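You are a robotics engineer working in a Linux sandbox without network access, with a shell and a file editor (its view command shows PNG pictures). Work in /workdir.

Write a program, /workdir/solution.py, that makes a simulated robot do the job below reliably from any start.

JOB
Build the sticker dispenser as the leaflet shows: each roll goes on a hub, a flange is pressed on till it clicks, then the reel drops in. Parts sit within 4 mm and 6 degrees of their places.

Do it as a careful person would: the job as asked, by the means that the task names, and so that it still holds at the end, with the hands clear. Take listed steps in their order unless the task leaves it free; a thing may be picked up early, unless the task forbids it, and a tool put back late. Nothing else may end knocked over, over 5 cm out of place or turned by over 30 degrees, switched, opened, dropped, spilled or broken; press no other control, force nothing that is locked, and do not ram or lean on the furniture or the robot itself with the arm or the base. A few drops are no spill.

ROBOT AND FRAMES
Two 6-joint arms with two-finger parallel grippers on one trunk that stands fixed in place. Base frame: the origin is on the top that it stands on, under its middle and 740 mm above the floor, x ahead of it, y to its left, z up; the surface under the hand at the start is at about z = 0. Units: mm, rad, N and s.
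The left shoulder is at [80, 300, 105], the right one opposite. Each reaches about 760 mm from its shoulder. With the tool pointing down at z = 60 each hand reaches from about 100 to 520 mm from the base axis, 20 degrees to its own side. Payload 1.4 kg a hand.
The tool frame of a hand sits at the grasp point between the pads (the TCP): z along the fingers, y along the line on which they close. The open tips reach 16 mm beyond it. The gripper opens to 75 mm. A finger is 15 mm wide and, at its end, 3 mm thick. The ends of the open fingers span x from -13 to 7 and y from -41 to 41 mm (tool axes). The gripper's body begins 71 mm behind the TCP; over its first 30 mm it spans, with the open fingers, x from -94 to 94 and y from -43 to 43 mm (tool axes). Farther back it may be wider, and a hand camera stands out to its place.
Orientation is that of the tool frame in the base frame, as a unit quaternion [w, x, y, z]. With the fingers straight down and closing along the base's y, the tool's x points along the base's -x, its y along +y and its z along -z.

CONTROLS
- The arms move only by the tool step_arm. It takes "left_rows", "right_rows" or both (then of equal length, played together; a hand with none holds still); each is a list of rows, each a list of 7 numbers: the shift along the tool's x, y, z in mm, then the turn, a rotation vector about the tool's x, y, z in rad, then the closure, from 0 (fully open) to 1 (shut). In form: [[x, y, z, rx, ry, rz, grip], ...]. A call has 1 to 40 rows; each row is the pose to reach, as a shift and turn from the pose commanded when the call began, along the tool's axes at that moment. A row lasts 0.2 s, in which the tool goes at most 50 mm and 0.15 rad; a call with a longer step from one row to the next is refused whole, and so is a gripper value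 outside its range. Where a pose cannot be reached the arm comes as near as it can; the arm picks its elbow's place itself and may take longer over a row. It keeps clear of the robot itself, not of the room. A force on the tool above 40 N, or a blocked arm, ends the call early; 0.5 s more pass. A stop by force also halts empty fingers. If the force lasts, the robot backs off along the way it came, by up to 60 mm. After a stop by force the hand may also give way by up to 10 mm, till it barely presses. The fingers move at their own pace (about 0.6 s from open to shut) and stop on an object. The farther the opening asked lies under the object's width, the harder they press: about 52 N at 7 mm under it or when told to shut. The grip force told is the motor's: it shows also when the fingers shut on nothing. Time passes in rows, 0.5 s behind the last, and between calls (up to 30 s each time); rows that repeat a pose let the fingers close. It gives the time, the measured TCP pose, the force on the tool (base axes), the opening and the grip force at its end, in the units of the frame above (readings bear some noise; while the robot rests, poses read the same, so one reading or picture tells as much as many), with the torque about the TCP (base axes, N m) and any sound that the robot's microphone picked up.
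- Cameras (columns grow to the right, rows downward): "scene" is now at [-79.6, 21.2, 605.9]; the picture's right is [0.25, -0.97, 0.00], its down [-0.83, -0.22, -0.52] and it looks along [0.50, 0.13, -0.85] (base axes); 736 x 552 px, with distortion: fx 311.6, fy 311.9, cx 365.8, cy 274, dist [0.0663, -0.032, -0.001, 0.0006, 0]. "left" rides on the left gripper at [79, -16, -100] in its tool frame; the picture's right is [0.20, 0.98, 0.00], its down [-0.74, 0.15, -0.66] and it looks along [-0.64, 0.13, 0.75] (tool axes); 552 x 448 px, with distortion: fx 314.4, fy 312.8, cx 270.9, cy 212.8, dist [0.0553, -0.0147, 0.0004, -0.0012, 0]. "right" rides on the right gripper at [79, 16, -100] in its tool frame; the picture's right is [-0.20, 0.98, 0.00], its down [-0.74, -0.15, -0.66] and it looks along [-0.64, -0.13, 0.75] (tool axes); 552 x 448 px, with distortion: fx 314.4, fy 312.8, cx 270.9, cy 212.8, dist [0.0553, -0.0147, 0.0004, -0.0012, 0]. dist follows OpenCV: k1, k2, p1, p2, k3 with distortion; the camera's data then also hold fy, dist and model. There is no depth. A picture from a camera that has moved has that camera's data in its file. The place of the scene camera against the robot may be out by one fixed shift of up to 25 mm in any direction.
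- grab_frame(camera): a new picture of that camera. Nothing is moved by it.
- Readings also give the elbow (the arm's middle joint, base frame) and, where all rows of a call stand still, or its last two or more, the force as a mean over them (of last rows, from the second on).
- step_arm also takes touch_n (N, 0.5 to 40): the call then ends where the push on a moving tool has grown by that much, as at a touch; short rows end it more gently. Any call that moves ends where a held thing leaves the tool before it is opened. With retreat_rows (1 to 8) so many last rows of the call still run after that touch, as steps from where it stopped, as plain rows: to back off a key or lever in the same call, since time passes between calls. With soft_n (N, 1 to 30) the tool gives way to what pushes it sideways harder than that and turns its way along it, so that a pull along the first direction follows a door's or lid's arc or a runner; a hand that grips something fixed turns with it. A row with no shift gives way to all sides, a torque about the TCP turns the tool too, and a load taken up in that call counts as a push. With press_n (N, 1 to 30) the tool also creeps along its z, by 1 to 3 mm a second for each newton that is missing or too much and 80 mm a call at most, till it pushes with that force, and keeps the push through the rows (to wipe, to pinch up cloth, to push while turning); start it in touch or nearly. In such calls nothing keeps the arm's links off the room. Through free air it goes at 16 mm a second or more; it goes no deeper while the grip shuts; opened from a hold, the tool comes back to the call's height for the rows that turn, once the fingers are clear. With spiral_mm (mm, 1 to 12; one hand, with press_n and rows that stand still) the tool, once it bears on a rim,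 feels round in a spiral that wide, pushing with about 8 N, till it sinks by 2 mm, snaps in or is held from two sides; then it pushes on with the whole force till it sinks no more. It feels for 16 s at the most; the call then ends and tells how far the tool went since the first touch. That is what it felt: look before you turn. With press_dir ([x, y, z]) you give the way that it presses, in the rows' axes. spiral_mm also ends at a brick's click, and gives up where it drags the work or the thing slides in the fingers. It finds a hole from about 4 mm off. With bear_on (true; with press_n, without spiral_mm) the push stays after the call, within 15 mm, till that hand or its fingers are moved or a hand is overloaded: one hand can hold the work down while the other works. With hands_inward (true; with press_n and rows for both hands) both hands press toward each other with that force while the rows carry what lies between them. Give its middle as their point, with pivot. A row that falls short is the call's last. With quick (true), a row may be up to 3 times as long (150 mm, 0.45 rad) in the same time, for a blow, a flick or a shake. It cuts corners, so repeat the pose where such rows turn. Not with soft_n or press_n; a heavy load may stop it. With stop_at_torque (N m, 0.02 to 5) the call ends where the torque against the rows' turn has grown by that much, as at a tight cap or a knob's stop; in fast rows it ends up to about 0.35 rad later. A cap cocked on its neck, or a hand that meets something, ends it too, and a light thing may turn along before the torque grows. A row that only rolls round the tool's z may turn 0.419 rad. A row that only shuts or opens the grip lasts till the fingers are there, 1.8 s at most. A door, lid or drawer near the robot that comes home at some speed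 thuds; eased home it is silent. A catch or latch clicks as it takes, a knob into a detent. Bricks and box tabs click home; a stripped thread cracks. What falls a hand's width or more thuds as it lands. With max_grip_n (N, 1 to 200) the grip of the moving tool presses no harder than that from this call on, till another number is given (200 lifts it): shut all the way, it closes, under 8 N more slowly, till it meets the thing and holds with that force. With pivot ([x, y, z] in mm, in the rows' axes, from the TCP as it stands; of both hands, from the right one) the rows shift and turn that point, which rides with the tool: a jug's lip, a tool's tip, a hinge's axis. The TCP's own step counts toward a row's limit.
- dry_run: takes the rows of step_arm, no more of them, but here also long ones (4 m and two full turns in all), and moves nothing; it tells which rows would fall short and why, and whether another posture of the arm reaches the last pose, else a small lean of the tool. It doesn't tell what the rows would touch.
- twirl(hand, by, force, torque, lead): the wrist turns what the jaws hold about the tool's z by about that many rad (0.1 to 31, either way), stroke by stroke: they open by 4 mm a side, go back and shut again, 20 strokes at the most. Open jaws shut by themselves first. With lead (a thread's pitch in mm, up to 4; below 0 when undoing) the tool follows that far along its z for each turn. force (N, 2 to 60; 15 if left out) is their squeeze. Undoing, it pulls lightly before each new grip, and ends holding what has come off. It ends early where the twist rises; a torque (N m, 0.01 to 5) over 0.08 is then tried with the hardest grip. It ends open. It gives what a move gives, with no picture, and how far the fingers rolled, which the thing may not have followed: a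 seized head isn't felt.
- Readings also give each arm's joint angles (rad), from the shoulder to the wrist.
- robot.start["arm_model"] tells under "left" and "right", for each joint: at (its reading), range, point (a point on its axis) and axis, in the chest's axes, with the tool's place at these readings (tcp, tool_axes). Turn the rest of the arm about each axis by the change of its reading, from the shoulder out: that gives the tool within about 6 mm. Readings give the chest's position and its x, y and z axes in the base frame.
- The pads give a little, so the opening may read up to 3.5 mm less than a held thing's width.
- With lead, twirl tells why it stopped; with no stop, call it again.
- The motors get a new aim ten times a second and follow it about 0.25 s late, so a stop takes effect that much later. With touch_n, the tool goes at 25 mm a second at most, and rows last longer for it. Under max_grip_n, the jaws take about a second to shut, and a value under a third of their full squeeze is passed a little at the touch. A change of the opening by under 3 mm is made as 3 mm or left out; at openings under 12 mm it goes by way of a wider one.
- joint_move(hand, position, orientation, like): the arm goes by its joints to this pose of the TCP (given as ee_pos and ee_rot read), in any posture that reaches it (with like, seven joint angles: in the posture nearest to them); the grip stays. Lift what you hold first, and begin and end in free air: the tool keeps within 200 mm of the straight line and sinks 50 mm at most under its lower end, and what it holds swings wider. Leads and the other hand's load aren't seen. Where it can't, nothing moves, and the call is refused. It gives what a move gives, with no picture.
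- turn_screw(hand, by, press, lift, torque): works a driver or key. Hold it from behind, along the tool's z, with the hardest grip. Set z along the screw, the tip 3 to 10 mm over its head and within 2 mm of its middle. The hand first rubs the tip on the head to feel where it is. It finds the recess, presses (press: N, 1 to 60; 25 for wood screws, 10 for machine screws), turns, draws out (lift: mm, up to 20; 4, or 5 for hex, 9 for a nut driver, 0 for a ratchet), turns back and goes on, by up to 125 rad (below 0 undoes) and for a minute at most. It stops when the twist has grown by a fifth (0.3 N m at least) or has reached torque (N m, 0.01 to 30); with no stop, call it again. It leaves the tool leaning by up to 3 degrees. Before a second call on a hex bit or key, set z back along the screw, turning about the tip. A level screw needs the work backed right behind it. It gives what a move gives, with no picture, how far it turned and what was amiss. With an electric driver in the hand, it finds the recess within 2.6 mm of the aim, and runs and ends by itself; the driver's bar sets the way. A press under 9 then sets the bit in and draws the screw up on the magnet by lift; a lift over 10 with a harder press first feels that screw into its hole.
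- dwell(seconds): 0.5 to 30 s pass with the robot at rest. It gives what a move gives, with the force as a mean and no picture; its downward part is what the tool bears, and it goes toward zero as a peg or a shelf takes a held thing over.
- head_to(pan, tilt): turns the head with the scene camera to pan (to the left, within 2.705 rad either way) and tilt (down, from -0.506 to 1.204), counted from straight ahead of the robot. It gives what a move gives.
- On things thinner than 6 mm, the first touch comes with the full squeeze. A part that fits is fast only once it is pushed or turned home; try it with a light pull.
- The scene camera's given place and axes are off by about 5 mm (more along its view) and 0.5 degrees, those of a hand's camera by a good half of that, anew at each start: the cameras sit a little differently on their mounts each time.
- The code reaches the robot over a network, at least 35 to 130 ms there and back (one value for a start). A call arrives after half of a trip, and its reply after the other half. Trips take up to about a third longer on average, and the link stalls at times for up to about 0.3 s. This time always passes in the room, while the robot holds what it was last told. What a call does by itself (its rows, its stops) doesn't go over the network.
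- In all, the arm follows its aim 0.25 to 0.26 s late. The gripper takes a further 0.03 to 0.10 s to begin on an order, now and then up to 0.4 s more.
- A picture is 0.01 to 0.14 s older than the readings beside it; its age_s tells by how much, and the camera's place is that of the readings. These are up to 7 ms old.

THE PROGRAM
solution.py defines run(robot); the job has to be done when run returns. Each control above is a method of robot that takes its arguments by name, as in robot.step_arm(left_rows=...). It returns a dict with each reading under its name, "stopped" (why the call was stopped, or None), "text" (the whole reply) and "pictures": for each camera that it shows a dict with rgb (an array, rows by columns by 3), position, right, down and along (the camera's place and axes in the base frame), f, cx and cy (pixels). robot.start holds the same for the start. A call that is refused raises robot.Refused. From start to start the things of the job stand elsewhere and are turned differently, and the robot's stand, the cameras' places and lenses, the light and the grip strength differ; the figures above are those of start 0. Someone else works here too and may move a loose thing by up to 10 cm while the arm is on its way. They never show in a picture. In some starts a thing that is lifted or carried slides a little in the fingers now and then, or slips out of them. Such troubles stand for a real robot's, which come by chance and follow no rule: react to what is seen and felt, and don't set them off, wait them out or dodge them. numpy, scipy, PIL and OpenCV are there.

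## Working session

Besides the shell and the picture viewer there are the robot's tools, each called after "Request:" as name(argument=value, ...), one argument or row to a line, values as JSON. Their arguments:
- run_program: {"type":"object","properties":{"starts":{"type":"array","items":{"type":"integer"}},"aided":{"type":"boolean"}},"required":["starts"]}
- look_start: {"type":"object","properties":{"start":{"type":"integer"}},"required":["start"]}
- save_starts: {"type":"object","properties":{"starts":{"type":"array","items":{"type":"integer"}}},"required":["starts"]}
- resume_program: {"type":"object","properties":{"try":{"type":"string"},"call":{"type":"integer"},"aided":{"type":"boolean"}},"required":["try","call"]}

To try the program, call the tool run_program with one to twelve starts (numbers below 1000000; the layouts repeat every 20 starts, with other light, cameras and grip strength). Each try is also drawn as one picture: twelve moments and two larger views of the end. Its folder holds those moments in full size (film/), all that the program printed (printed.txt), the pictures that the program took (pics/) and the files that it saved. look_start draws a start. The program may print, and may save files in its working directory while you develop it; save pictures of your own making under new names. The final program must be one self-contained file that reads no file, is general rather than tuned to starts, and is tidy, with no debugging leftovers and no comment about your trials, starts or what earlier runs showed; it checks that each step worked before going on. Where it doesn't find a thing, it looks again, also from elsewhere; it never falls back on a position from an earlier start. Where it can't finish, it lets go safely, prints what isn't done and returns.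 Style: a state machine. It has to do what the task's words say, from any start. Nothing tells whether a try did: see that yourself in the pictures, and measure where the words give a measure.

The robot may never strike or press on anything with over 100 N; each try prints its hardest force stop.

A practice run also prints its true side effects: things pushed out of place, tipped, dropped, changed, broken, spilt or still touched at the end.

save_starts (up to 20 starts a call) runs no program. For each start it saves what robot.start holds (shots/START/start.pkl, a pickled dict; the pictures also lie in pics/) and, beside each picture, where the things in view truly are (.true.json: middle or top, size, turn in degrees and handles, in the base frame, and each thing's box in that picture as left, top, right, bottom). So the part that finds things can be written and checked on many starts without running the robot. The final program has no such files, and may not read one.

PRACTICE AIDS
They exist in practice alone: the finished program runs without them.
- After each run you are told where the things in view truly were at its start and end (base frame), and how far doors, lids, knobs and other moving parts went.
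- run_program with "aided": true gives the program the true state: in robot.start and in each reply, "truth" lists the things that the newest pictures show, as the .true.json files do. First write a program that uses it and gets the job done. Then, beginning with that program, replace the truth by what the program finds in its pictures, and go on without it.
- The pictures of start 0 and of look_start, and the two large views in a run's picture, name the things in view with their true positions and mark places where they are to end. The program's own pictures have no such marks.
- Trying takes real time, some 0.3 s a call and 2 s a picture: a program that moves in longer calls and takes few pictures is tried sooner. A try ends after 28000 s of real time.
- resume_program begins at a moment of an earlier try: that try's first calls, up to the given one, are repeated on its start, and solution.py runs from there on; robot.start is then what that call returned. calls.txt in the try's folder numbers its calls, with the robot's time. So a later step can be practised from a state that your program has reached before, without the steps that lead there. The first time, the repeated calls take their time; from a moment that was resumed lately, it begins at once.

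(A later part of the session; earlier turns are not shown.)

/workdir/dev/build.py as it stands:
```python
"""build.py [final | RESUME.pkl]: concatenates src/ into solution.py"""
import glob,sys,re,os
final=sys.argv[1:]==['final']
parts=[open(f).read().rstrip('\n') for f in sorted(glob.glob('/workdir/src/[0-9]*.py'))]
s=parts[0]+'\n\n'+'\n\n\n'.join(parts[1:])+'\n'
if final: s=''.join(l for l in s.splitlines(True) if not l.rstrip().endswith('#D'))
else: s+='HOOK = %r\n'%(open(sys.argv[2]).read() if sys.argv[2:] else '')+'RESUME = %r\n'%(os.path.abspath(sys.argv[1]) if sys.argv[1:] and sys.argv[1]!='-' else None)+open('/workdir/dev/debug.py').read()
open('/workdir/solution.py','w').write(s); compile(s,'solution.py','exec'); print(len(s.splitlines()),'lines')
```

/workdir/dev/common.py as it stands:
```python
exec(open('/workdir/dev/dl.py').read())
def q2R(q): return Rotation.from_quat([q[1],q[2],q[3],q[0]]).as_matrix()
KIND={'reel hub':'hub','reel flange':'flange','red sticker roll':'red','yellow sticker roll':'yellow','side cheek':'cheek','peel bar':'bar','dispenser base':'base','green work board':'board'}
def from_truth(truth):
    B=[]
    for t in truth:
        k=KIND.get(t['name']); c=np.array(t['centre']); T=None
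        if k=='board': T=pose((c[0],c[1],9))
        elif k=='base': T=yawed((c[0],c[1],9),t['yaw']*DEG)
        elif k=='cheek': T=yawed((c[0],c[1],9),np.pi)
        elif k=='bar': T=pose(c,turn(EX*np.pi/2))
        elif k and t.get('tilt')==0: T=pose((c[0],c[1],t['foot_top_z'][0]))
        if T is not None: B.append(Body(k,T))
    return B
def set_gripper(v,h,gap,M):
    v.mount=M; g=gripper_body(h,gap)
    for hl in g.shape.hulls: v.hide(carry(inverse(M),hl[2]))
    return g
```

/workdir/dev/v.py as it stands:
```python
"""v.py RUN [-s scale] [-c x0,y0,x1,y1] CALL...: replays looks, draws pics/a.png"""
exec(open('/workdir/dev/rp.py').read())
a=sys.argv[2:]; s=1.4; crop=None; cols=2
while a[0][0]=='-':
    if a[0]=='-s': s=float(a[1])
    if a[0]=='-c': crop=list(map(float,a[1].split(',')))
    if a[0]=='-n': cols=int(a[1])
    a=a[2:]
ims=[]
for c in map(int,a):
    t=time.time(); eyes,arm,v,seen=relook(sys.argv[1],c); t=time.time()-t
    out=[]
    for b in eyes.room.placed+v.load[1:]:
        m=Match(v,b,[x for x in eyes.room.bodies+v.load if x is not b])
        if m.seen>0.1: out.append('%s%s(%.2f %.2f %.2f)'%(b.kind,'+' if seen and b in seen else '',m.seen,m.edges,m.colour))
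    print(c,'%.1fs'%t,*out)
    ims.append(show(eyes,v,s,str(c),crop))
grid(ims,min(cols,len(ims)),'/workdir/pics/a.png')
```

```bash
cd /workdir && cp solution.py final_v1.py && python3 dev/build.py && cat src/60_eyes.py && sed -n 235,289p src/50_planner.py
```

```text
2699 lines
# ---------------------------------------------------------------- keeping track of things

def lock(view, bodies, others):
    """Sets a camera's pose by bodies whose places are known."""
    home, best = view.T, (0.0, view.T)
    for T in candidates(view, view, bodies, others):
        view.T = T
        outline, _ = refine(view, bodies, {view: home}, others, reach=(6, 3), noise=2.5)
        best = max(best, ((outline.support() - 0.25).sum(), view.T), key=lambda entry: entry[0])
    view.T = best[1]
    return best[0] > 0


def widened(body, mm, degrees):
    twin = body.twin()
    twin.cov, twin.snug = body.cov + body.leeway(mm, degrees), False
    return twin


class Eyes:
    """Keeps the model of the room and the arms' errors in step with the pictures."""

    def __init__(self, robot, room, arms):
        self.robot, self.room, self.arms = robot, room, arms
        self.scene_shift, self.scene_turn = np.zeros(3), np.eye(4)

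    def overview(self, picture=None):
        """Takes in a picture of the scene camera, and returns it."""
        room, view = self.room, View(picture or self.robot.grab_frame(camera='scene')['pictures']['scene'])
        given, view.T = view.T, shifted(view.T @ self.scene_turn, self.scene_shift)
        hide_robot(view, [(arm.side, arm.q) for arm in self.arms])
        if room.board:
            view.cov = spread(2, 0.25)
            lock(view, [room.board] + [body for body in room.placed if body.inspected], room.bodies)
        else:
            room.find_board(view)
        if room.board:
            self.scene_shift = view.centre - given[:3, 3]
            self.scene_turn = pose(R=given[:3, :3].T @ view.T[:3, :3])
            if not room.leaflet:
                room.find_leaflet(view)
            for body in list(room.placed):
                self.glance(view, body)
            room.take_stock(view)
            room.note_clutter(view)
        return view

    def glance(self, view, body):
        """Checks from afar that a part is still where it was."""
        others = [other for other in self.room.bodies if other is not body]
        now = Match(view, body, others)
        if now.seen > 0.5 and not (body.snug and now.good):
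            match = fit(view, widened(body, 2, 2), others, [body.T], reach=(4, 3))
            if not match.good:
                self.relocate(view, body, match)
            elif np.linalg.norm(match.body.centre - body.centre) > 8:
                self.room.put(body, match)
                body.inspected = False

    def relocate(self, view, body, poor):
        """Looks around for a part that a picture does not bear out."""
        match = self.room.search(view, body, body.centre)
        if match and match.score > poor.score:
            self.room.put(body, match)
            body.inspected = False
        elif poor.colour < 0.35 and poor.seen > 0.55 or poor.edges < 0.12 and poor.colour < 0.6 and poor.seen > 0.5:
            self.room.lose(body)

    def look(self, arm):
        """Takes in a picture of a hand's camera. Returns the parts that it bears out."""
        room, view = self.room, arm.picture()
        hide_robot(view, [(other.side, other.q) for other in self.arms if other is not arm])
        expected = view.T
        lock(view, [room.board] + [body for body in room.placed if body.inspected or body.kind == 'base'],
             room.bodies + view.load)
        seen = [arm.load] if arm.load and self.check_load(view, arm.load) else []
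        seen += [body for body in list(room.placed) if self.check(view, body)]
        room.take_stock(view)
        for body in members(seen):
            body.cov = body.cov + body.leeway(0.15, 0.15)
            if body.kind == 'hub':
                room.centre_up(body)
        free = {view: expected, **{body: body.T for body in members(seen)}}
        _, covs = refine(view, [room.board] + seen, free, room.bodies + view.load, reach=(3, 2))
        arm.learn(expected, view, covs.pop(view))
        for body, cov in covs.items():
            body.cov = cov
        return seen

    def check(self, view, body):
        """Brings a part's pose up to date. Says whether it can be used to set the camera."""
        room = self.room
        others = [other for other in room.bodies if other is not body] + view.load
        if not (view.relative(body)[2, 3] > 0 and view.inside(view.project(body.centre), -250)):
            return False
        now = Match(view, body, others)
        near = np.linalg.norm(body.centre - view.centre) < 400
        if now.seen < 0.3 or not near:
            return body.inspected and near and now.seen > 0.08 and now.edges > 0.3
        if body.inspected and now.good and (body.snug or now.edges > 0.55):
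            return True
        match = self.refit(view, body, others, thorough=now.seen > 0.5 and body.kind != 'base')
        if body.inspected and now.good and match.score < now.score + 0.15 * abs(now.score):
            return True
        if not match.good:
            if now.seen > 0.5:
                self.relocate(view, body, match)
            return False
        if match.seen < 0.55 and (body.snug or not body.inspected):
            return False
        room.put(body, match)
        body.cov, body.inspected = match.cov + body.leeway(0.7, 0.3), True
        return True

    def refit(self, view, body, others, thorough):
        """The best match for a part about where it was; if thorough, also lying otherwise or in a holder."""
        matches = [fit(view, widened(body, 3, 3), others)]
        if body.kind == 'bar':
            matches = [self.room.laid_down(view, matches[0].body, others)]
        if thorough and not body.inspected:
            matches.append(self.room.recognise(view, body, others, body.centre))
        free = max(matches, key=lambda match: match.score)
        snug = thorough and self.room.in_holder(view, body, np.array([body.centre, free.body.centre]))
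        return snug if snug and (body.kind == 'bar' or snug.score > free.score - 0.25 * abs(free.score)) else free

    def check_load(self, view, load):
        """Follows a part that may have slid in the fingers; of the bar too little is seen for that."""
        if load.kind == 'bar':
            return False
        others = self.room.bodies + view.load[:1]
        now = Match(view, load, others)
        if now.good and now.edges > 0.55:
            load.cov = load.cov + load.leeway(0.3, 0.5)
            return True
        match = fit(view, widened(load, 5, 8), others)
        if match.score > now.score + 0.1 * abs(now.score):
            load.move(match.T)
            load.cov, now = match.cov + load.leeway(0.3, 0.5), match
        return now.good


def hidden_share(eye, marks, bodies):
    """The share of some points that bodies hide from an eye."""
    far, rays = np.linalg.norm(marks - eye, axis=1), unit(marks - eye)
    hits = [body.shape.cast(carry(inverse(body.T), eye), rays @ body.T[:3, :3])[0] for body in bodies]
    return np.mean(np.min(hits, axis=0) < far - 4)


def viewpoint(room, arm, marks, own, used):
    """Joint angles at which the hand's camera sees some points best from well above, and their cost.

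    The points are those of the own bodies. Places from which the camera has looked before are avoided.
    """
    point, obstacles = marks.mean(0), members(room.bodies) + room.posts
    heading = np.arctan2(*(point - foot_of(arm.side))[1::-1])
    poses, costs = [], []
    for away, tilt, off, roll in product((215, 260, 330), range(-15, 50, 15), (20, 32), (0, -35, 35, -70, 70)):
        R = tilted(point, heading, tilt * DEG)[:3, :3] @ turn(EZ * roll * DEG)
        ray = R @ [-np.sin(off * DEG), 0.15 * arm.side * np.sin(off * DEG), np.cos(off * DEG)]
        T = pose(point - away * ray - R @ arm.mount[:3, 3], R)
        seen = carry(inverse(T @ arm.mount), marks)
        cut = (abs(seen[:, :2]) > seen[:, 2:] * (0.78, 0.62)).any(1).mean()
        stale = sum(np.linalg.norm(point - away * ray - eye) < 70 for eye in used)
        poses.append(T)
        costs.append(away / 60 + 3 * abs(ray[2] + 0.8) + 5 * cut + 2 * stale + 99 * (T[2, 3] < 135))
    angles = arm.joints(np.array(poses))
    costs, best = np.array(costs) + awkwardness(angles), (None, 50)
    for k in np.argsort(costs)[:50]:
        if costs[k] < best[1]:
            gripper = gripper_body(arm.name, arm.gap if arm.load else OPEN)
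            hand = [body.twin(poses[k] @ body.T) for body in (gripper, arm.load) if body]
            screens = [body for body in obstacles if body not in members(own)] + members(hand)
            cost = costs[k] + 5 * hidden_share((poses[k] @ arm.mount)[:3, 3], marks, screens)
            if cost < best[1] and way_clearance(room, arm, [angles[k]], obstacles)[0] > 22:
                best = (angles[k], cost)
    return best


def free_spots(room, part, count=8):
    """Level places on the board or in front of it, well apart, with room for a part."""
    points = carry(room.board.T, list(product((-200, -85, -50, -15, 20, 55, 85), range(-285, 286, 15), [0])))
    points[:, 2] = room.floor(points)
    others = [body for body in members(room.placed) if body not in part.group]
    holders = carry(room.board.T, [(*xy, 0) for xy in BLOCKS + STANDS + [(BAR_REST[0], y) for y in (-70, 70)]])
    free = np.min([distance(others, points + EZ * 8, 110), distance(room.posts, points, 170) - 60,
                   np.linalg.norm(points[:, None] - holders, axis=2).min(1) - 24], axis=0)
    free[(room.over_clutter(points) < 0) | (points[:, 0] < 130)] = 0
    spots = []
    while len(spots) < count and free.max() > 0.6 * part.shape.radius + 16:
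        spots.append(points[free.argmax()])
        free[np.linalg.norm(points - spots[-1], axis=1) < 75] = 0
    return spots
```

Request:
run_program(
  starts=[90418,917734],
)

```text
start 90418: the program ran to its end; ended at 597 s after 356 calls; force stops 0; side effects: none; picture: runs/048_start90418/film.png
truly, at the start (base frame, mm): dispenser base middle [398.0, 5.0, 52.0], turned -87.0 degrees; side cheek middle [440.0, 230.0, 49.0], turned 180.0 degrees; reel hub middle [385.0, 233.0, 53.0], turned -177.0 degrees; yellow sticker roll middle [468.0, -267.0, 30.0], turned -17.0 degrees; side cheek middle [440.0, -170.0, 49.0], turned 180.0 degrees; reel hub middle [376.0, -184.0, 53.0], turned 53.0 degrees; red sticker roll middle [462.0, 417.0, 21.0], turned 94.0 degrees; peel bar middle [254.0, 30.0, 23.0], turned -90.0 degrees; reel flange middle [234.0, 252.0, 15.0], turned 14.0 degrees; reel flange middle [194.0, -225.0, 11.0], turned 47.0 degrees; yellow t-shirt middle [329.0, -528.0, 32.0], its own corners (two of the hem, then the upper outer ends) [[325.0, -449.0, 1.0], [333.0, -521.0, 1.0], [231.0, -577.0, 1.0], [406.0, -473.0, 1.0]], the middle of its top edge [307.0, -612.0, 5.0], 20% lying open; green work board middle [355.0, 30.0, 12.0], turned -90.0 degrees; duster middle [282.0, 595.0, 20.0], its own corners [[341.0, 618.0, 1.0], [401.0, 563.0, 24.0], [206.0, 548.0, 1.0], [282.0, 695.0, 1.0]], 23% lying open; sticker dispenser leaflet middle [628.0, 19.0, 133.0], turned -89.0 degrees
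truly, at the end (base frame, mm): dispenser base middle [398.0, 5.0, 52.0], turned -87.0 degrees; side cheek middle [394.0, 92.0, 55.0], turned -87.0 degrees; reel hub middle [413.0, 54.0, 74.0], turned 3.0 degrees; yellow sticker roll middle [414.0, 54.0, 73.0], turned -177.0 degrees; side cheek middle [402.0, -82.0, 55.0], turned -87.0 degrees; reel hub middle [418.0, -41.0, 74.0], turned -177.0 degrees; red sticker roll middle [418.0, -42.0, 73.0], turned -177.0 degrees; peel bar middle [368.0, 4.0, 49.0], turned -87.0 degrees; reel flange middle [412.0, 82.0, 74.0], turned -177.0 degrees; reel flange middle [419.0, -69.0, 74.0], turned -177.0 degrees; duster middle [282.0, 595.0, 20.0], its own corners [[341.0, 618.0, 1.0], [401.0, 563.0, 24.0], [206.0, 548.0, 1.0], [282.0, 695.0, 1.0]], 23% lying open; yellow t-shirt middle [329.0, -528.0, 32.0], its own corners (two of the hem, then the upper outer ends) [[325.0, -449.0, 1.0], [333.0, -521.0, 1.0], [231.0, -577.0, 1.0], [406.0, -473.0, 1.0]], the middle of its top edge [307.0, -612.0, 5.0], 20% lying open
The dispenser is built.
calls 356 t 597.1 real 859/968

start 917734: the program ran to its end; ended at 531 s after 305 calls; force stops 0; side effects: none; picture: runs/048_start917734/film.png
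truly, at the start (base frame, mm): dispenser base middle [375.0, 130.0, 52.0], turned -90.0 degrees; side cheek middle [440.0, 330.0, 49.0], turned 180.0 degrees; reel hub middle [375.0, 322.0, 53.0], turned 162.0 degrees; yellow sticker roll middle [510.0, -142.0, 27.0], turned 24.0 degrees; side cheek middle [440.0, -70.0, 49.0], turned 180.0 degrees; reel hub middle [366.0, -57.0, 53.0], turned 37.0 degrees; red sticker roll middle [261.0, 302.0, 30.0], turned -123.0 degrees; peel bar middle [254.0, 130.0, 23.0], turned -90.0 degrees; reel flange middle [229.0, 528.0, 6.0], turned -29.0 degrees; reel flange middle [197.0, -219.0, 11.0], turned 61.0 degrees; yellow t-shirt middle [329.0, -428.0, 32.0], its own corners (two of the hem, then the upper outer ends) [[325.0, -349.0, 1.0], [333.0, -421.0, 1.0], [231.0, -477.0, 1.0], [406.0, -373.0, 1.0]], the middle of its top edge [307.0, -512.0, 5.0], 20% lying open; green work board middle [355.0, 130.0, 12.0], turned -90.0 degrees; sticker dispenser leaflet middle [631.0, 134.0, 133.0], turned -91.0 degrees; duster middle [282.0, 695.0, 20.0], its own corners [[341.0, 718.0, 1.0], [401.0, 663.0, 24.0], [206.0, 648.0, 1.0], [282.0, 795.0, 1.0]], 23% lying open
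truly, at the end (base frame, mm): dispenser base middle [375.0, 130.0, 52.0], turned -90.0 degrees; side cheek middle [375.0, 217.0, 55.0], turned -90.0 degrees; reel hub middle [334.0, -54.0, 55.0], turned 120.0 degrees; yellow sticker roll middle [393.0, 178.0, 73.0], turned -180.0 degrees; side cheek middle [375.0, 43.0, 55.0], turned -90.0 degrees; reel hub middle [392.0, 178.0, 74.0], turned -180.0 degrees; red sticker roll middle [155.0, 86.0, 27.0], turned 180.0 degrees; peel bar middle [254.0, 130.0, 23.0], turned -90.0 degrees; reel flange middle [229.0, 528.0, 6.0], turned -29.0 degrees; reel flange middle [392.0, 206.0, 74.0], turned 0.0 degrees; yellow t-shirt middle [329.0, -428.0, 32.0], its own corners (two of the hem, then the upper outer ends) [[325.0, -349.0, 1.0], [333.0, -421.0, 1.0], [231.0, -477.0, 1.0], [406.0, -373.0, 1.0]], the middle of its top edge [307.0, -512.0, 5.0], 20% lying open; duster middle [282.0, 695.0, 20.0], its own corners [[341.0, 718.0, 1.0], [401.0, 663.0, 24.0], [206.0, 648.0, 1.0], [282.0, 795.0, 1.0]], 23% lying open
Trouble with the red roll: the red has slipped in the fingers.
Not done: the red roll and the steps after it.
calls 305 t 531.1 real 709/830
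```

```bash
cd /workdir && grep -n "slipped\|REPLY" runs/048_start917734/notes.txt | tail -5; tail -130 runs/048_start917734/notes.txt | cut -c1-170 | head -75
```

```text
194:[168 283s] REPLY step_arm None heard: snap
298:[248 420s] REPLY step_arm stopped in row 9 (left hand): the held thing left the tool; the commanded pose is now the measured one heard: thud / stopped in row 9 (left hand): the held thing left the tool; the commanded pose is now the measured one
299:[248 420s] TROUBLE the red has slipped in the fingers
[215 368s] == verify (527/617)
[215 368s] left hub True True [0.9 0.1] 
[215 368s] == decide (527/617)
[216 368s]   overview 80
[216 368s] workplaces [27.5 36.5]
[216 368s] == plan (529/621)
[216 368s] PLAN the hub for the red roll | hub [352.  318.   53.2] left lean -24 cost 4.42 to [315.  -59.2  11. ] board
[216 368s] == take (529/621)
[216 368s] travel left 3
[218 376s]   look 81 l [ 0.4 -0.3  0.8] [-0.2 -0.3 -0. ] bh base[-0.  -0.7 -0. ]
[218 376s] take miss 36.0 [ 2.1 -1.8  2.9] [ 0.2 -0.1 -0.8]
[220 378s]   look 82 l [ 0.  -0.5  0.8] [-0.1 -0.1 -0.1] bh
[220 378s] take miss 22 [ 1.1 -0.2  2.5] [-0.1 -0.1  0. ]
[222 380s] at grasp [ 0.5 -0.3  0.4]
[223 381s] gap 22.7 24 54.3
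[225 384s]   look 83 l [0.4 0.2 0.9] [-0.2 -0.2  0. ] hb hub[ 0.6 -0.   0.4]
[225 384s] == bring (544/637)
[225 384s] travel left 3
[227 390s]   look 84 l [ 0.4  0.6 -1.3] [ 0.5 -0.1 -0.1] h
[227 390s] bring [-0.2  0.2 -0. ] [-0.  -0.1  0. ]
[229 392s]   look 85 l [-2.2 -1.2 -0.6] [-0.  -0.  -0.2] h
[229 392s] == insert (557/651)
[231 393s]   look 86 l [-0.3 -0.2  0.1] [-0.  -0.  -0.1] h
[231 393s] align [ 0.8 -0.2  0.8] -> [ 1.1 -0.   0.7] [-0.2 -0.2  0. ]
[233 396s]   look 87 l [-0.1 -0.   0.1] [-0.  -0.1 -0.1] h
[233 396s] entered 0 2.61 of 10 [ 0.8 -1.1  0.5] spot [-0.3  0.2  0. ] off [-0.3  0.1  0. ]
[234 397s] seated -0.01 [-0.9  0.2  2.6]
[234 397s] == press (566/662)
[235 399s] press 7 None -0.25 [-1.7  1.2  6.1] [ 0.3 -1.6  0.2] [-0.2 -0.2  0. ]
[236 401s] == release (578/673)
[239 404s]   look 88 l [ 0.6  0.6 -0.7] [ 0.2 -0.   0. ] h hub*[-0.7 -0.2 -0. ]
[239 404s] == verify (582/678)
[239 404s] left hub True True 
[239 404s] == decide (582/678)
[240 404s]   overview 89
[240 404s] == plan (583/679)
[240 404s] PLAN the red roll | red [237.6 297.1  30.3] left lean -24 cost 5.18 to [314.3 -58.7  33. ] hub
[240 404s] == take (583/679)
[240 404s] travel left 3
[242 409s]   look 90 l [-0.5  0.3  0.4] [-0.5 -0.5 -0. ] brf
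[242 409s] take miss 36.0 [0.9 0.7 1. ] [ 0.6  0.2 -0.4]
[244 413s] at grasp [ 0.1 -0.1 -0.1]
[245 415s] gap 53.4 54 21.1
[247 417s]   look 91 l [-0.2  0.4  0.1] [-0.2 -0.5  0. ] rf
[247 417s] == bring (596/693)
[247 417s] travel left 3
[248 420s] REPLY step_arm stopped in row 9 (left hand): the held thing left the tool; the commanded pose is now the measured one heard: thud / stopped in row 9 (left hand
[248 420s] TROUBLE the red has slipped in the fingers
[248 420s] == recover (600/698)
[249 423s] travel left 1
[252 427s]   overview 92 NEW red[253. 265.  36.]
[252 427s] == decide (607/705)
[253 427s]   overview 93
[253 427s] == plan (608/707)
[253 427s] travel left 1
[255 434s]   look 94 l [-0.1  0.2  0.4] [-0.2 -0.4  0.1] bBr red*[-0.6 -0.3  0. ]
[255 434s] == decide (613/715)
[256 434s]   overview 95
[256 434s] == plan (614/716)
[256 434s] PLAN the red roll | red [252.3 264.2  36. ] left lean 84 cost 18.56 to [133.9  58.5  27.2] board
[256 434s] == take (614/719)
[256 434s] travel left 1
[258 439s]   look 96 l [ 0.5 -0.9  0.3] [ 0.1 -0.4 -0.3] bBr
[258 439s] take miss 36.0 [-0.1  0.4 -0.2] [-0.5  0.3  0. ]
[260 442s] at grasp [-0.2 -0.1  0.9]
[261 445s] gap 52.2 54 21.5
[263 447s]   look 97 l [ 0.4  0.4 -0.1] [ 0.1 -0.4  0.1] rbB red[-0.4  0.1  0.7]
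[263 447s] == bring (627/733)
[263 447s] travel left 4
[265 454s]   look 98 l [-0.8  1.3 -1.1] [ 0.4 -0.1 -0. ] rBh
[265 454s] bring [-0.  -0.1 -0.2] [ 0.1  0.  -0.1]
[267 456s]   look 99 l [-0.5  0.1 -0.3] [ 0.  -0.  -0.1] rBh
[267 456s] == insert (642/749)
[268 456s]   look 100 l [-0.   0.1 -0. ] [ 0. -0. -0.] rBh
[268 456s] align [ 0.5 -0.2 -1.4] -> [ 0.5 -0.3 -1.3] [-0.2  0.  -0.3]
```

```bash
cd /workdir && sed -n 1,130p src/40_room.py
```

```text
# ---------------------------------------------------------------- the room

CELL = 9.0
TABLE = np.stack(np.meshgrid(np.arange(-20, 620, CELL), np.arange(-850, 851, CELL), [0], indexing='ij'), 3)[:, :, 0]
INVENTORY = ('base', 'cheek', 'cheek', 'bar', 'yellow', 'red', 'hub', 'hub', 'flange', 'flange')
COLOURS = {'base': BLUE, 'cheek': WHITE, 'bar': STEEL, 'yellow': YELLOW, 'red': RED, 'hub': BLACK, 'flange': WHITE}
# The tilts (degrees) in which a part comes to rest, and in how many headings each is tried.
ATTITUDES = {'base': [(0, 36)], 'cheek': [(0, 24), (90, 24), (-90, 24)], 'bar': [(90, 48)],
             'yellow': [(0, 1), (90, 16)], 'red': [(0, 1), (90, 16)], 'flange': [(0, 1), (15, 4), (180, 1), (155, 6)],
             'hub': [(0, 1), (38, 12), (75, 16), (105, 16)]}

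# How far parts shift in their holders, along their own axes.
PLAY = {'cheek': (0.7, 1.2, 0.2), 'hub': (0.5, 0.5, 0.6), 'bar': (0.4, 0.4, 4)}


class Room:
    """What is known of the work place. Loose parts are either placed, missing or in a hand."""

    def __init__(self):
        self.board, self.leaflet = None, None
        self.strange, self.clutter = np.zeros(TABLE.shape[:2], np.uint8), np.zeros(TABLE.shape[:2])
        self.placed, self.missing = [], [Body(kind, np.eye(4)) for kind in INVENTORY]
        posts = [Shape().drum(50, 0, 160, BLACK).box((-38, 38), (-103, 103), (0, 8), BLACK).done()] * 2
        self.posts = [Body('arm', pose(foot_of(side) * [1, 1, 0]), shape=post) for side, post in zip((1, -1), posts)]
        self.posts.append(Body('mast', pose(), shape=Shape().drum(48, 0, 50, ANY).drum(25, 50, 600, ANY).done()))

    @property
    def bodies(self):
        return [body for body in [self.board, *self.placed, self.leaflet] if body]

    def parts(self, kind):
        return [body for body in self.placed if body.kind == kind]

    def is_sure_of(self, body):
        """Whether a hand's camera has seen a thing where the model has it."""
        return body is self.board or body.inspected and body in self.placed

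    def floor(self, points, part=None):
        """The height of the table, the board or the base's plate under points, for a part to lie on."""
        def over(body, half):
            return (abs(carry(inverse(body.T), points)[..., :2]) < half).all(-1)
        plates = [] if part is None or part.kind == 'base' else self.parts('base')
        return BOARD_TOP * over(self.board, BOARD_HALF) + sum(PLATE * over(base, (110, 60)) for base in plates)

    def lose(self, body):
        self.placed.remove(body)
        self.missing.append(body)

    def attach(self, part, holder):
        self.placed.remove(part)
        holder.riders.append(part)

    def detach(self, part, holder):
        holder.riders.remove(part)
        self.placed.append(part)
        part.inspected, part.cov = False, spread(1.5, 1.5)

    def shed(self, hub):
        """Counts the outermost part on a hub as missing."""
        part = hub.riders.pop()
        part.held = part.inspected = False
        self.missing.append(part)

    def centre_up(self, hub):
        """Sets a hub in its block, and the parts on a hub, back to the middle of their small play."""
        for block in block_seats(self.board):
            if hub.snug and block.holds(hub, 2.5, 2):
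                hub.move(block.nearest(hub, hub.T))
                hub.cov = spread((0.4, 0.4, 0.1), 0.2)
        loose = 0 if hub.snug else 1
        for rider, z, axial in zip(hub.riders, (ROLL_SEAT + loose, FLANGE_SEAT), (0.1 + 0.7 * loose, 0.2)):
            rider.T, rider.cov = hub.T @ pose(z * EZ), spread((0.3, 0.3, axial), 0.2, hub.T[:3, :3])

    def put(self, body, match):
        if body in self.missing:
            self.missing.remove(body)
            self.placed.append(body)
            body.inspected = False
        body.move(match.T)
        body.cov, body.score, body.level, body.snug = match.cov, match.score, match.body.level, match.body.snug

    def find_board(self, view):
        """Finds the board as the green rectangle of its size, and sets the scene camera by it."""
        x, y = np.meshgrid(np.arange(-100, 800, 5.0), np.arange(-900, 900, 5.0), indexing='ij')
        pixels = view.project(np.stack([x, y, x * 0 + BOARD_TOP], 2))
        green = np.float32((view.sample(view.colour_maps[GREEN], pixels) - 0.4) * view.shows(pixels))
        u, v = np.meshgrid(*[np.arange(-390, 391, 5.0)] * 2, indexing='ij')
        best = []
        for yaw in np.arange(-40, 41, 2) * DEG:
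            local = np.stack([u, v], 2) @ turn(EZ * yaw)[:2, :2]
            score = cv2.filter2D(green, -1, np.float32((abs(local) < BOARD_HALF).all(2)), borderType=cv2.BORDER_CONSTANT)
            best.append((score.max(), x.flat[score.argmax()], y.flat[score.argmax()], yaw))
        _, x, y, yaw = max(best)
        board = Body('board', yawed((x, y, BOARD_TOP), yaw), spread((8, 8, 0.01), (0.01, 0.01, 1.5)))
        view.cov = spread((4, 4, 7), 0.5)
        board.move(candidates(view, board, [board], count=1)[0])
        outline, _ = refine(view, [board], {board: board.T, view: view.T}, reach=(8, 5, 3))
        if len(outline) > 60 and outline.support().mean() > 0.35:
            self.board, board.cov = board, None
            self.find_leaflet(view)

    def find_leaflet(self, view):
        """Looks for the leaflet behind the board."""
        sheet = Body('leaflet', self.board.T @ pose((170, 0, -BOARD_TOP)), spread((12, 70, 1), (0.2, 1, 3)))
        match = fit(view, sheet, [self.board], reach=(8, 5, 3))
        if match.good:
            self.leaflet = match.body
            self.leaflet.cov = None

    def usual_places(self, body):
        """The holders on the board that are meant for a part, and its seats on other parts.

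        The bar may also lie in its notches with either collar up on a cheek.
        """
        places = {'cheek': [yawed((*xy, 0), yaw) for xy in STANDS for yaw in (0, np.pi)],
                  'bar': [pose(BAR_REST, turn(EX * np.pi / 2))],
                  'hub': [seat.relative for seat in block_seats(self.board)]}.get(body.kind, [])
        seats = [seat.T for seat in seats_for(self, body)]
        if body.kind == 'bar':
            seats += [T @ pose((-5.5, 0, 7 * s), turn(EY * s * 3.6 * DEG)) for T in seats for s in (-1, 1)]
        return [self.board.T @ T for T in places] + seats

    def resting(self, body, R, middle):
        """A twin of a body, turned so, that lies on the floor with its middle over a point."""
        twin = body.twin(pose(middle - R @ body.shape.middle, R))
        twin.move(shifted(twin.T, EZ * (self.floor(middle, body) - twin.lowest())))
        twin.snug = False
        return twin

    def search(self, view, body, near=None, reach=150):
```

```bash
cd /workdir && tail -55 runs/048_start917734/notes.txt | cut -c1-150 | head -40; sed -n 130,309p src/40_room.py
```

```text
[270 458s]   look 101 l [-0.1  0.2  0. ] [ 0. -0.  0.] rBh
[270 458s] entered 0 -1.06 of 0.0 [ 0.  -1.7  1.8] spot [-0.1  0.4  0. ] off [-0.2  0.2 -0. ]
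[270 458s] == release (646/753)
[273 462s]   look 102 l [-0.4 -0.  -0.3] [ 0.1 -0.2 -0.1] Bhr red*[-0.3  0.  -0.9]
[273 462s] == verify (650/758)
[273 462s] left red True False [229.5  87.9] 
[273 462s] == decide (650/758)
[274 462s]   overview 103
[274 462s] == plan (651/760)
[274 462s] PLAN the red roll | red [134.1  79.5  26.2] right lean 48 cost 6.35 to [314.9 -59.1  33. ] hub
[274 462s] == take (651/761)
[274 462s] travel left 3
[275 470s] travel right 2
[277 477s]   look 104 r [-0.8 -3.  -3.3] [-0.9  0.3  0.5] b LOST red
[277 477s] == decide red? (663/774)
[278 477s]   overview 105
[278 477s] == search red? (664/776)
[278 477s] travel right 2
[281 487s]   overview 106 NEW red[136.  79.  26.]
[283 489s]   overview 107
[283 489s] == decide (673/786)
[284 489s]   overview 108
[284 489s] == plan (674/788)
[284 489s] travel right 1
[286 496s]   look 109 r [-0.7 -0.4 -2.2] [-0.9  0.2 -0.1] bBr red*[-2.5  2.8 -0.6]
[286 496s] == decide (679/794)
[287 496s]   overview 110
[287 496s] == plan (680/795)
[287 496s] PLAN the red roll | red [133.9  81.4  25.1] right lean 48 cost 6.22 to [314.9 -59.1  33. ] hub
[287 496s] == take (680/796)
[287 496s] travel right 1
[289 499s]   look 111 r [-2.3 -0.2 -1.6] [-0.7  0.1  0.4] b LOST red
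[289 499s] == decide red? (683/798)
[290 499s]   overview 112
[290 499s] == search red? (684/800)
[290 499s] travel right 2
[293 508s]   overview 113 NEW red[136.  78.  26.]
[295 511s]   overview 114
[295 511s] == decide (692/810)
[296 511s]   overview 115
    def search(self, view, body, near=None, reach=150):
        """Looks for a part, all over the table or near a point. Returns the best good match, or None."""
        others = [other for other in self.bodies if other is not body] + view.load
        matches = []
        for seed in self.seeds(view, body, others, near, reach):
            matches.append(self.recognise(view, body, others, seed))
        matches = [match for match in matches if match.distinct and self.is_free(match.body, body)]
        return max(matches, key=lambda match: match.score, default=None)

    def is_free(self, twin, body):
        """Whether a part could be there: not inside another, under the floor or floating over it."""
        others = [other for other in members(self.bodies) if other not in body.group]
        threaded = [seat.holder for seat in seats_for(self, body)
                    if seat.holder.kind == 'hub' and seat.holds(twin, 25, 8)]
        inner = carry(twin.T, (twin.shape.points + twin.shape.middle) / 2)
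        deep = np.mean(distance([other for other in others if other not in threaded], inner) < -2)
        propped = distance(others, carry(twin.T, twin.shape.points)).min() < 8
        return deep < 0.15 and -9 < twin.lowest() < 9 + 85 * propped

    def unexplained(self, view, pixels, others):
        """For each colour the evidence at these pixels that known things do not account for."""
        flat = pixels.reshape(-1, 2)
        due = view.cast(view.rays(flat), members(others))[1]
        new = np.where(due == ANY, 1, 1 - view.colour_fit(flat, due)).reshape(pixels.shape[:-1])
        return np.array([view.sample(layer, pixels) * new for layer in view.colour_maps])

    def seeds(self, view, body, others, near, reach):
        """Places where much of a part's colour is seen."""
        points = TABLE + (self.floor(TABLE, body) + min(body.shape.middle[2] * 0.7, 25) + 2)[..., None] * EZ
        pixels = view.project(points)
        steep = unit(view.centre - points)[..., 2] > 0.35
        allowed = view.shows(pixels) & steep & (carry(inverse(view.T), points)[..., 2] > 60)
        if near is not None:
            allowed &= np.linalg.norm((TABLE - near)[..., :2], axis=2) < reach
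        if self.leaflet:
            local = carry(inverse(self.leaflet.T), points)
            allowed &= (local[..., 0] < 0) | (abs(local[..., 1]) > 215)
        kinds = [member.kind for member in body.group]
        colour = COLOURS[next((kind for kind in kinds if kind in ('base', 'yellow', 'red')), body.kind)]
        evidence = np.zeros(allowed.shape, np.float32)
        if allowed.any():
            evidence[allowed] = self.unexplained(view, pixels[allowed][:, None], others)[colour, :, 0]
        size = 5 if body.kind in ('base', 'bar') else 1.8
        evidence = cv2.GaussianBlur(evidence, (0, 0), size) - 0.7 * cv2.GaussianBlur(evidence, (0, 0), 3 * size)
        seeds = []
        while len(seeds) < 5 and evidence.max() > (0.03 if body.kind == 'bar' else 0.1):
            seeds.append(points.reshape(-1, 3)[evidence.argmax()])
            evidence[np.linalg.norm(points - seeds[-1], axis=2) < 22 * size] = 0
        return seeds

    def recognise(self, view, body, others, seed):
        """The best match for a part near a point, from its silhouettes in all the ways it can lie."""
        scale = view.focal[0] / np.linalg.norm(seed - view.centre)
        step = 1.25 * body.shape.radius * scale / 18
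        more = 4 + int(35 * scale / step)
        line = np.arange(-18 - more, 19 + more) * step
        pixels = view.project(seed) + np.stack(np.meshgrid(line, line), 2)
        evidence = np.float32((self.unexplained(view, pixels, others) - 0.35) * view.shows(pixels))
        rays = view.rays(pixels[more:-more, more:-more].reshape(-1, 2))
        ranked = []
        for rank, (tilt, count) in enumerate(ATTITUDES[body.kind]):
            tried = []
            for heading in np.arange(count) * 2 * np.pi / count:
                twin = self.resting(body, turn(EZ * heading) @ turn(EY * tilt * DEG), seed)
                twin.move(shifted(twin.T, view.on_level(view.project(seed), twin.centre[2]) - twin.centre))
                colours = view.cast(rays, twin.group)[1].reshape(37, 37)
                score = sum((cv2.matchTemplate(evidence[c], np.float32(colours == c), cv2.TM_CCORR)
                             for c in np.unique(colours) if c != ANY), np.zeros((2 * more + 1,) * 2))
                row, column = np.unravel_index(score.argmax(), score.shape)
                middle = view.on_level(pixels[row + 18, column + 18], twin.centre[2])
                tried.append((score.max(), rank, self.resting(body, twin.T[:3, :3], middle)))
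            ranked += sorted(tried, key=lambda entry: -entry[0])[:4 if body.kind in ('base', 'cheek') else 2]
        best, matches = max(entry[0] for entry in ranked), []
        for score, rank, twin in ranked:
            if score >= best - 0.4 * abs(best):
                twin.level = body.kind == 'base'
                twin.cov = twin.leeway(6, 6) if twin.level else spread((6, 6, 3), 10)
                matches.append(self.levelled(view, fit(view, twin, others, [twin.T], reach=(7, 4, 3)), others))
                matches[-1].score -= (rank > 0) * 0.25 / scale * (body.kind != 'cheek')
        return max(matches, key=lambda match: match.score)

    def levelled(self, view, match, others):
        """The match of a part that stands flat on the floor, if that is about as good as the given one."""
        body = match.body
        if body.kind == 'bar':
            return self.laid_down(view, body.twin(), others)
        if angle(body.axis, EZ) > 14 * DEG or body.lowest() > self.floor(body.centre, body) + 8:
            return match
        twin = self.resting(body, swing(body.axis, EZ) @ body.T[:3, :3], body.centre)
        twin.level, twin.cov = True, spread((3, 3, 0.3), (0.2, 0.2, 3))
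        level = fit(view, twin, others, [twin.T], reach=(4, 3))
        return level if level.score > match.score - 0.08 * abs(match.score) else match

    def laid_down(self, view, bar, others):
        """The match of the bar as it rests on what is under it, since its shine leaves its distance in doubt."""
        along, slopes = np.linspace(-97.5, 97.5, 27), np.linspace(-0.6, 0.6, 241)
        for _ in range(3):
            line = carry(bar.T, np.outer(along, EZ))
            heights = np.arange(0, max(line[:, 2].max(), 0) + 12, 0.5)
            columns = (line[:, None] * [1, 1, 0] + np.outer(heights, EZ)).reshape(-1, 3)
            solid = distance([body for body in members(others) if not body.held], columns, 1) < 0.3
            ground = (solid.reshape(len(along), -1) * heights).max(1) + np.where(abs(along) > 95, 8, 6)
            middles = (ground - np.outer(slopes, along)).max(1)
            levels = middles.min() + slopes[middles.argmin()] * along[[0, -1]]
            rays = line[[0, -1]] - view.centre
            a, b = view.centre + rays * ((levels - view.centre[2]) / np.minimum(rays[:, 2], -20))[:, None]
            bar.move(pose((a + b) / 2, swing(bar.axis, unit(b - a)) @ bar.T[:3, :3]))
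        bar.level, bar.cov = True, spread((3, 3, 0.3), (0.2, 0.2, 2))
        return fit(view, bar, others, [bar.T], reach=(4, 3))

    def in_holder(self, view, body, near=None):
        """The match of a part in one of its holders, anywhere or near some points, or None."""
        others = [other for other in self.bodies if other is not body] + view.load
        matches = []
        for twin in [body.twin(T) for T in self.usual_places(body)]:
            close = near is None or np.linalg.norm(twin.centre - near, axis=1).min() < 40
            if close and view.inside(view.project(twin.centre), -60) and self.is_free(twin, body):
                twin.level = twin.snug = True
                twin.cov = spread(PLAY.get(body.kind, (0.8, 0.8, 0.3)), 0.3, twin.T[:3, :3])
                matches.append(fit(view, twin, others, reach=(3,)))
        return max([match for match in matches if match.good and match.seen > 0.5 and match.colour > 0.65],
                   key=lambda match: match.score, default=None)

    def note_clutter(self, view):
        """Marks where other things lie on the table, with a height that grows with their size."""
        pixels = view.project(TABLE)
        evidence = self.unexplained(view, pixels, self.bodies)
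        strange = (evidence[[YELLOW, RED, BLUE, STEEL]].sum(0) > 0.5) & (self.floor(TABLE) == 0)
        shown = view.shows(pixels)
        self.strange[shown] = strange[shown]
        blobs = cv2.morphologyEx(self.strange, cv2.MORPH_OPEN, np.ones((4, 4), np.uint8))
        depth = cv2.distanceTransform(blobs, cv2.DIST_L2, 3) * CELL
        self.clutter = cv2.dilate(np.minimum(30 * blobs + 1.5 * depth, 115), np.ones((3, 3), np.uint8))

    def over_clutter(self, points):
        """How high points are above those other things."""
        cell = np.clip(((points[:, :2] - TABLE[0, 0, :2]) / CELL).round().astype(int), 0, np.array(TABLE.shape[:2]) - 1)
        height = self.clutter[cell[:, 0], cell[:, 1]]
        return np.where(height > 0, points[:, 2] - height, np.inf)

    def reconsider(self, view):
        """Looks all over again for the loose parts, in case a thing that only resembles one was taken for it."""
        for body in [body for body in self.placed if not body.snug]:
            match = self.search(view, body)
            if match and match.score > body.score:
                self.put(body, match)

    def take_stock(self, view):
        """Looks for every part that is missing."""
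        failed = set()
        for body in sorted(self.missing, key=lambda body: INVENTORY.index(body.kind)):
            if body.kind not in failed:
                match = self.in_holder(view, body) or self.search(view, body)
                if match:
                    self.put(body, match)
                else:
                    failed.add(body.kind)


def distance(bodies, points, far=40.0):
    """Each point's distance from the nearest of these bodies, up to far (one figure, or one for each point)."""
    least = np.array(np.broadcast_to(far, len(points)), float)
    for body in bodies:
        local = carry(inverse(body.T), points)
        near = np.flatnonzero(np.maximum(body.shape.lo - local, local - body.shape.hi).max(1) < least)
        if len(near):
            least[near] = np.minimum(least[near], body.shape.distance(local[near]))
    return least


def hide_robot(view, arms):
    """Takes arms (side, joint angles) and the scene camera's mast out of account in a view."""
    ball = np.array([p for p in product((-1, 0, 1), repeat=3) if any(p)], float)
    ball, into = unit(ball) * 1.08, inverse(view.T)
    for side, q in arms:
        chain, radii = arm_balls(side, q)
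        for k in range(len(chain) - 1):
            view.hide(carry(into, np.vstack([chain[k] + ball * radii[k], chain[k + 1] + ball * radii[k + 1]])), 1)
        view.hide(carry(into, foot_of(side) * [1, 1, 0] + list(product((-42, 42), (-108, 108), (0, 8)))), 1)
    view.hide(carry(into, np.vstack([ball * 55 + (0, 0, 10), ball * 26 + (-90, 0, 420)])), 1)
```

```bash
cd /workdir && tail -16 runs/048_start917734/notes.txt | cut -c1-150; python3 dev/v.py 048_start917734 -s 1.1 -n 2 273 277 286 289
```

```text
[296 511s]   overview 115
[296 511s] == plan (693/811)
[296 511s] travel right 1
[298 518s]   look 116 r [-1.3  0.4 -1.1] [-0.5  0.   0. ] bBr red*[-1.5  2.7 -0.9]
[298 518s] == decide (698/817)
[299 518s]   overview 117
[299 518s] == plan (699/818)
[299 518s] PLAN the red roll | red [134.6  81.1  25.3] right lean 48 cost 6.19 to [314.9 -59.1  33. ] hub
[299 518s] == take (699/819)
[299 518s] travel right 1
[301 521s]   look 118 r [ 0.3 -0.3 -0.8] [-0.7  0.1  0.3] bB LOST red
[301 521s] == decide red? (701/821)
[302 521s]   overview 119
[302 521s] == search red? (702/823)
[304 525s] travel right 3
[305 531s] END real 709/830
273 0.5s bar+(0.19 0.57 0.84) red+(1.00 0.65 0.79)
277 0.6s base+(0.15 0.68 0.67) flange(0.69 0.07 0.10)
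286 0.6s base+(0.66 0.73 0.89) bar+(0.99 0.28 0.87) flange(1.00 0.39 0.92) red+(1.00 0.58 0.49)
289 0.6s base+(0.15 0.64 0.66) flange(0.77 0.27 0.78)
```

View /workdir/pics/a.png

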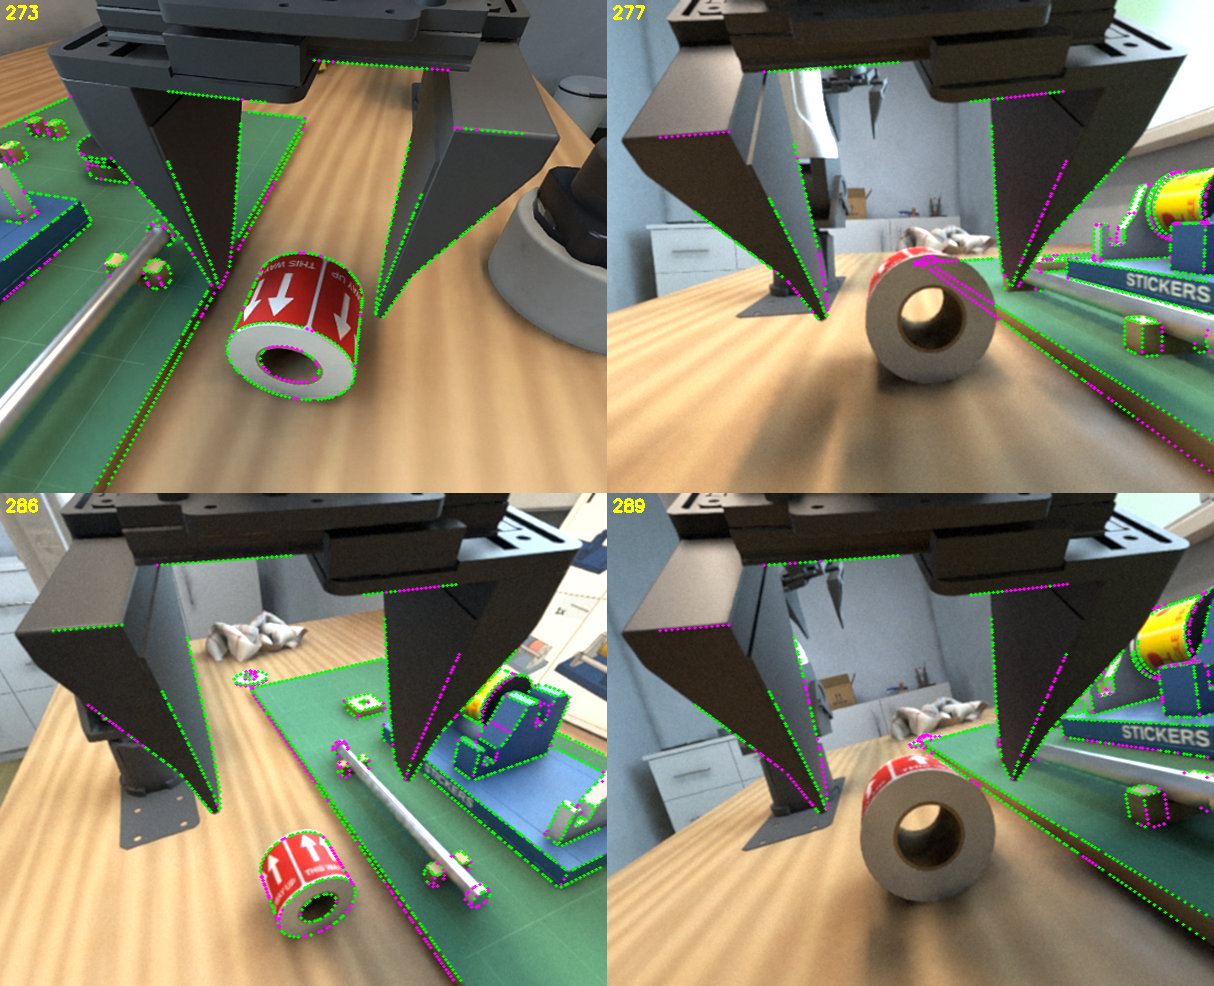

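```bash
cd /workdir && cat dev/rp.py; ls runs/047_start917734/pics | grep png | tail -72 | tr '\n' ' '; python3 - <<'EOF'
import cv2, numpy as np
ims=[cv2.imread('runs/047_start90418/pics/%s.png'%n) for n in ('326_right','330_left')]
cv2.imwrite('pics/a.png',np.hstack(ims))
EOF
```

```text
"""offline replay helpers"""
exec(open('/workdir/dev/common.py').read())
RESUME=None
_src=open('/workdir/dev/debug.py').read()
exec(_src[:_src.index('def checkpoint')])
def note(*a): print(*[round(float(x),2) if isinstance(x,(float,np.floating)) else x for x in a])
def checkpoint(j): pass
def rundir(r): return r if '/' in str(r) else sorted(glob.glob('/workdir/runs/%s*'%r))[0]
def picfiles(r):
    fs=sorted((f for f in glob.glob(rundir(r)+'/pics/*.png') if not os.path.basename(f).startswith('000')),key=lambda f:int(os.path.basename(f).split('_')[0]))
    return fs[-sum(x[0]=='grab_frame' for x in replies(r)):]
class Off:
    Refused=RuntimeError
    def __init__(s): s.pic=None
    def grab_frame(s,camera): return {'pictures':{camera:s.pic}}
DBG['robot']=Off()
def load(r,name): return Loader(open(rundir(r)+'/state/'+name+'.pkl','rb')).load()
def replies(r):
    f=open(rundir(r)+'/replies.pkl','rb'); out=[]
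    try:
        while 1: out.append(pickle.load(f))
    except EOFError: return out
VIEWS=[]
_init=View.__init__
def _spy(self,p): _init(self,p); VIEWS[:]=[self]
View.__init__=_spy
def relook(r,call,run=True):
    name=('look%04d' if os.path.exists(rundir(r)+'/state/look%04d.pkl'%call) else 'over%04d')%call
    eyes,arm,k=load(r,name); DBG['robot'].pic=loadpic(picfiles(r)[k-1])
    if not run: return eyes,arm
    seen=eyes.look(arm) if arm else eyes.overview()
    return eyes,arm,VIEWS[0],seen
def show(eyes,view,s=1.5,txt=None,crop=None):
    b=[x for x in eyes.room.bodies if x.kind!='leaflet']+view.load
    im=draw(view,Outline(view,b),s=s,extra=None)
    if crop: h,w=im.shape[:2]; im=im[int(crop[1]*h):int(crop[3]*h),int(crop[0]*w):int(crop[2]*w)].copy()
    if txt: cv2.putText(im,txt,(5,18),0,0.55,(0,255,255),2)
    return im
Body.score = 0.0
Planner.dead_ends = defaultdict(set)
403_right.png 409_right.png 413_right.png 415_right.png 419_right.png 423_right.png 427_right.png 429_right.png 435_right.png 438_right.png 439_scene.png 441_right.png 446_right.png 451_scene.png 452_scene.png 453_scene.png 454_scene.png 455_scene.png 456_scene.png 457_scene.png 458_scene.png 459_scene.png 460_scene.png 461_scene.png 462_scene.png 463_scene.png 464_scene.png 465_scene.png 466_scene.png 467_scene.png 468_scene.png 470_left.png 471_scene.png 472_scene.png 473_scene.png 474_scene.png 475_scene.png 476_scene.png 477_scene.png 478_scene.png 479_scene.png 480_scene.png 481_scene.png 482_scene.png 483_scene.png 484_scene.png 485_scene.png 486_scene.png 487_scene.png 488_scene.png 489_scene.png 490_scene.png 491_scene.png 492_scene.png 493_scene.png 494_scene.png 495_scene.png 496_scene.png 497_scene.png 498_scene.png 499_scene.png 500_scene.png 501_scene.png 502_scene.png 503_scene.png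 504_scene.png 505_scene.png 506_scene.png 507_scene.png 508_scene.png 509_scene.png 510_scene.png 
```

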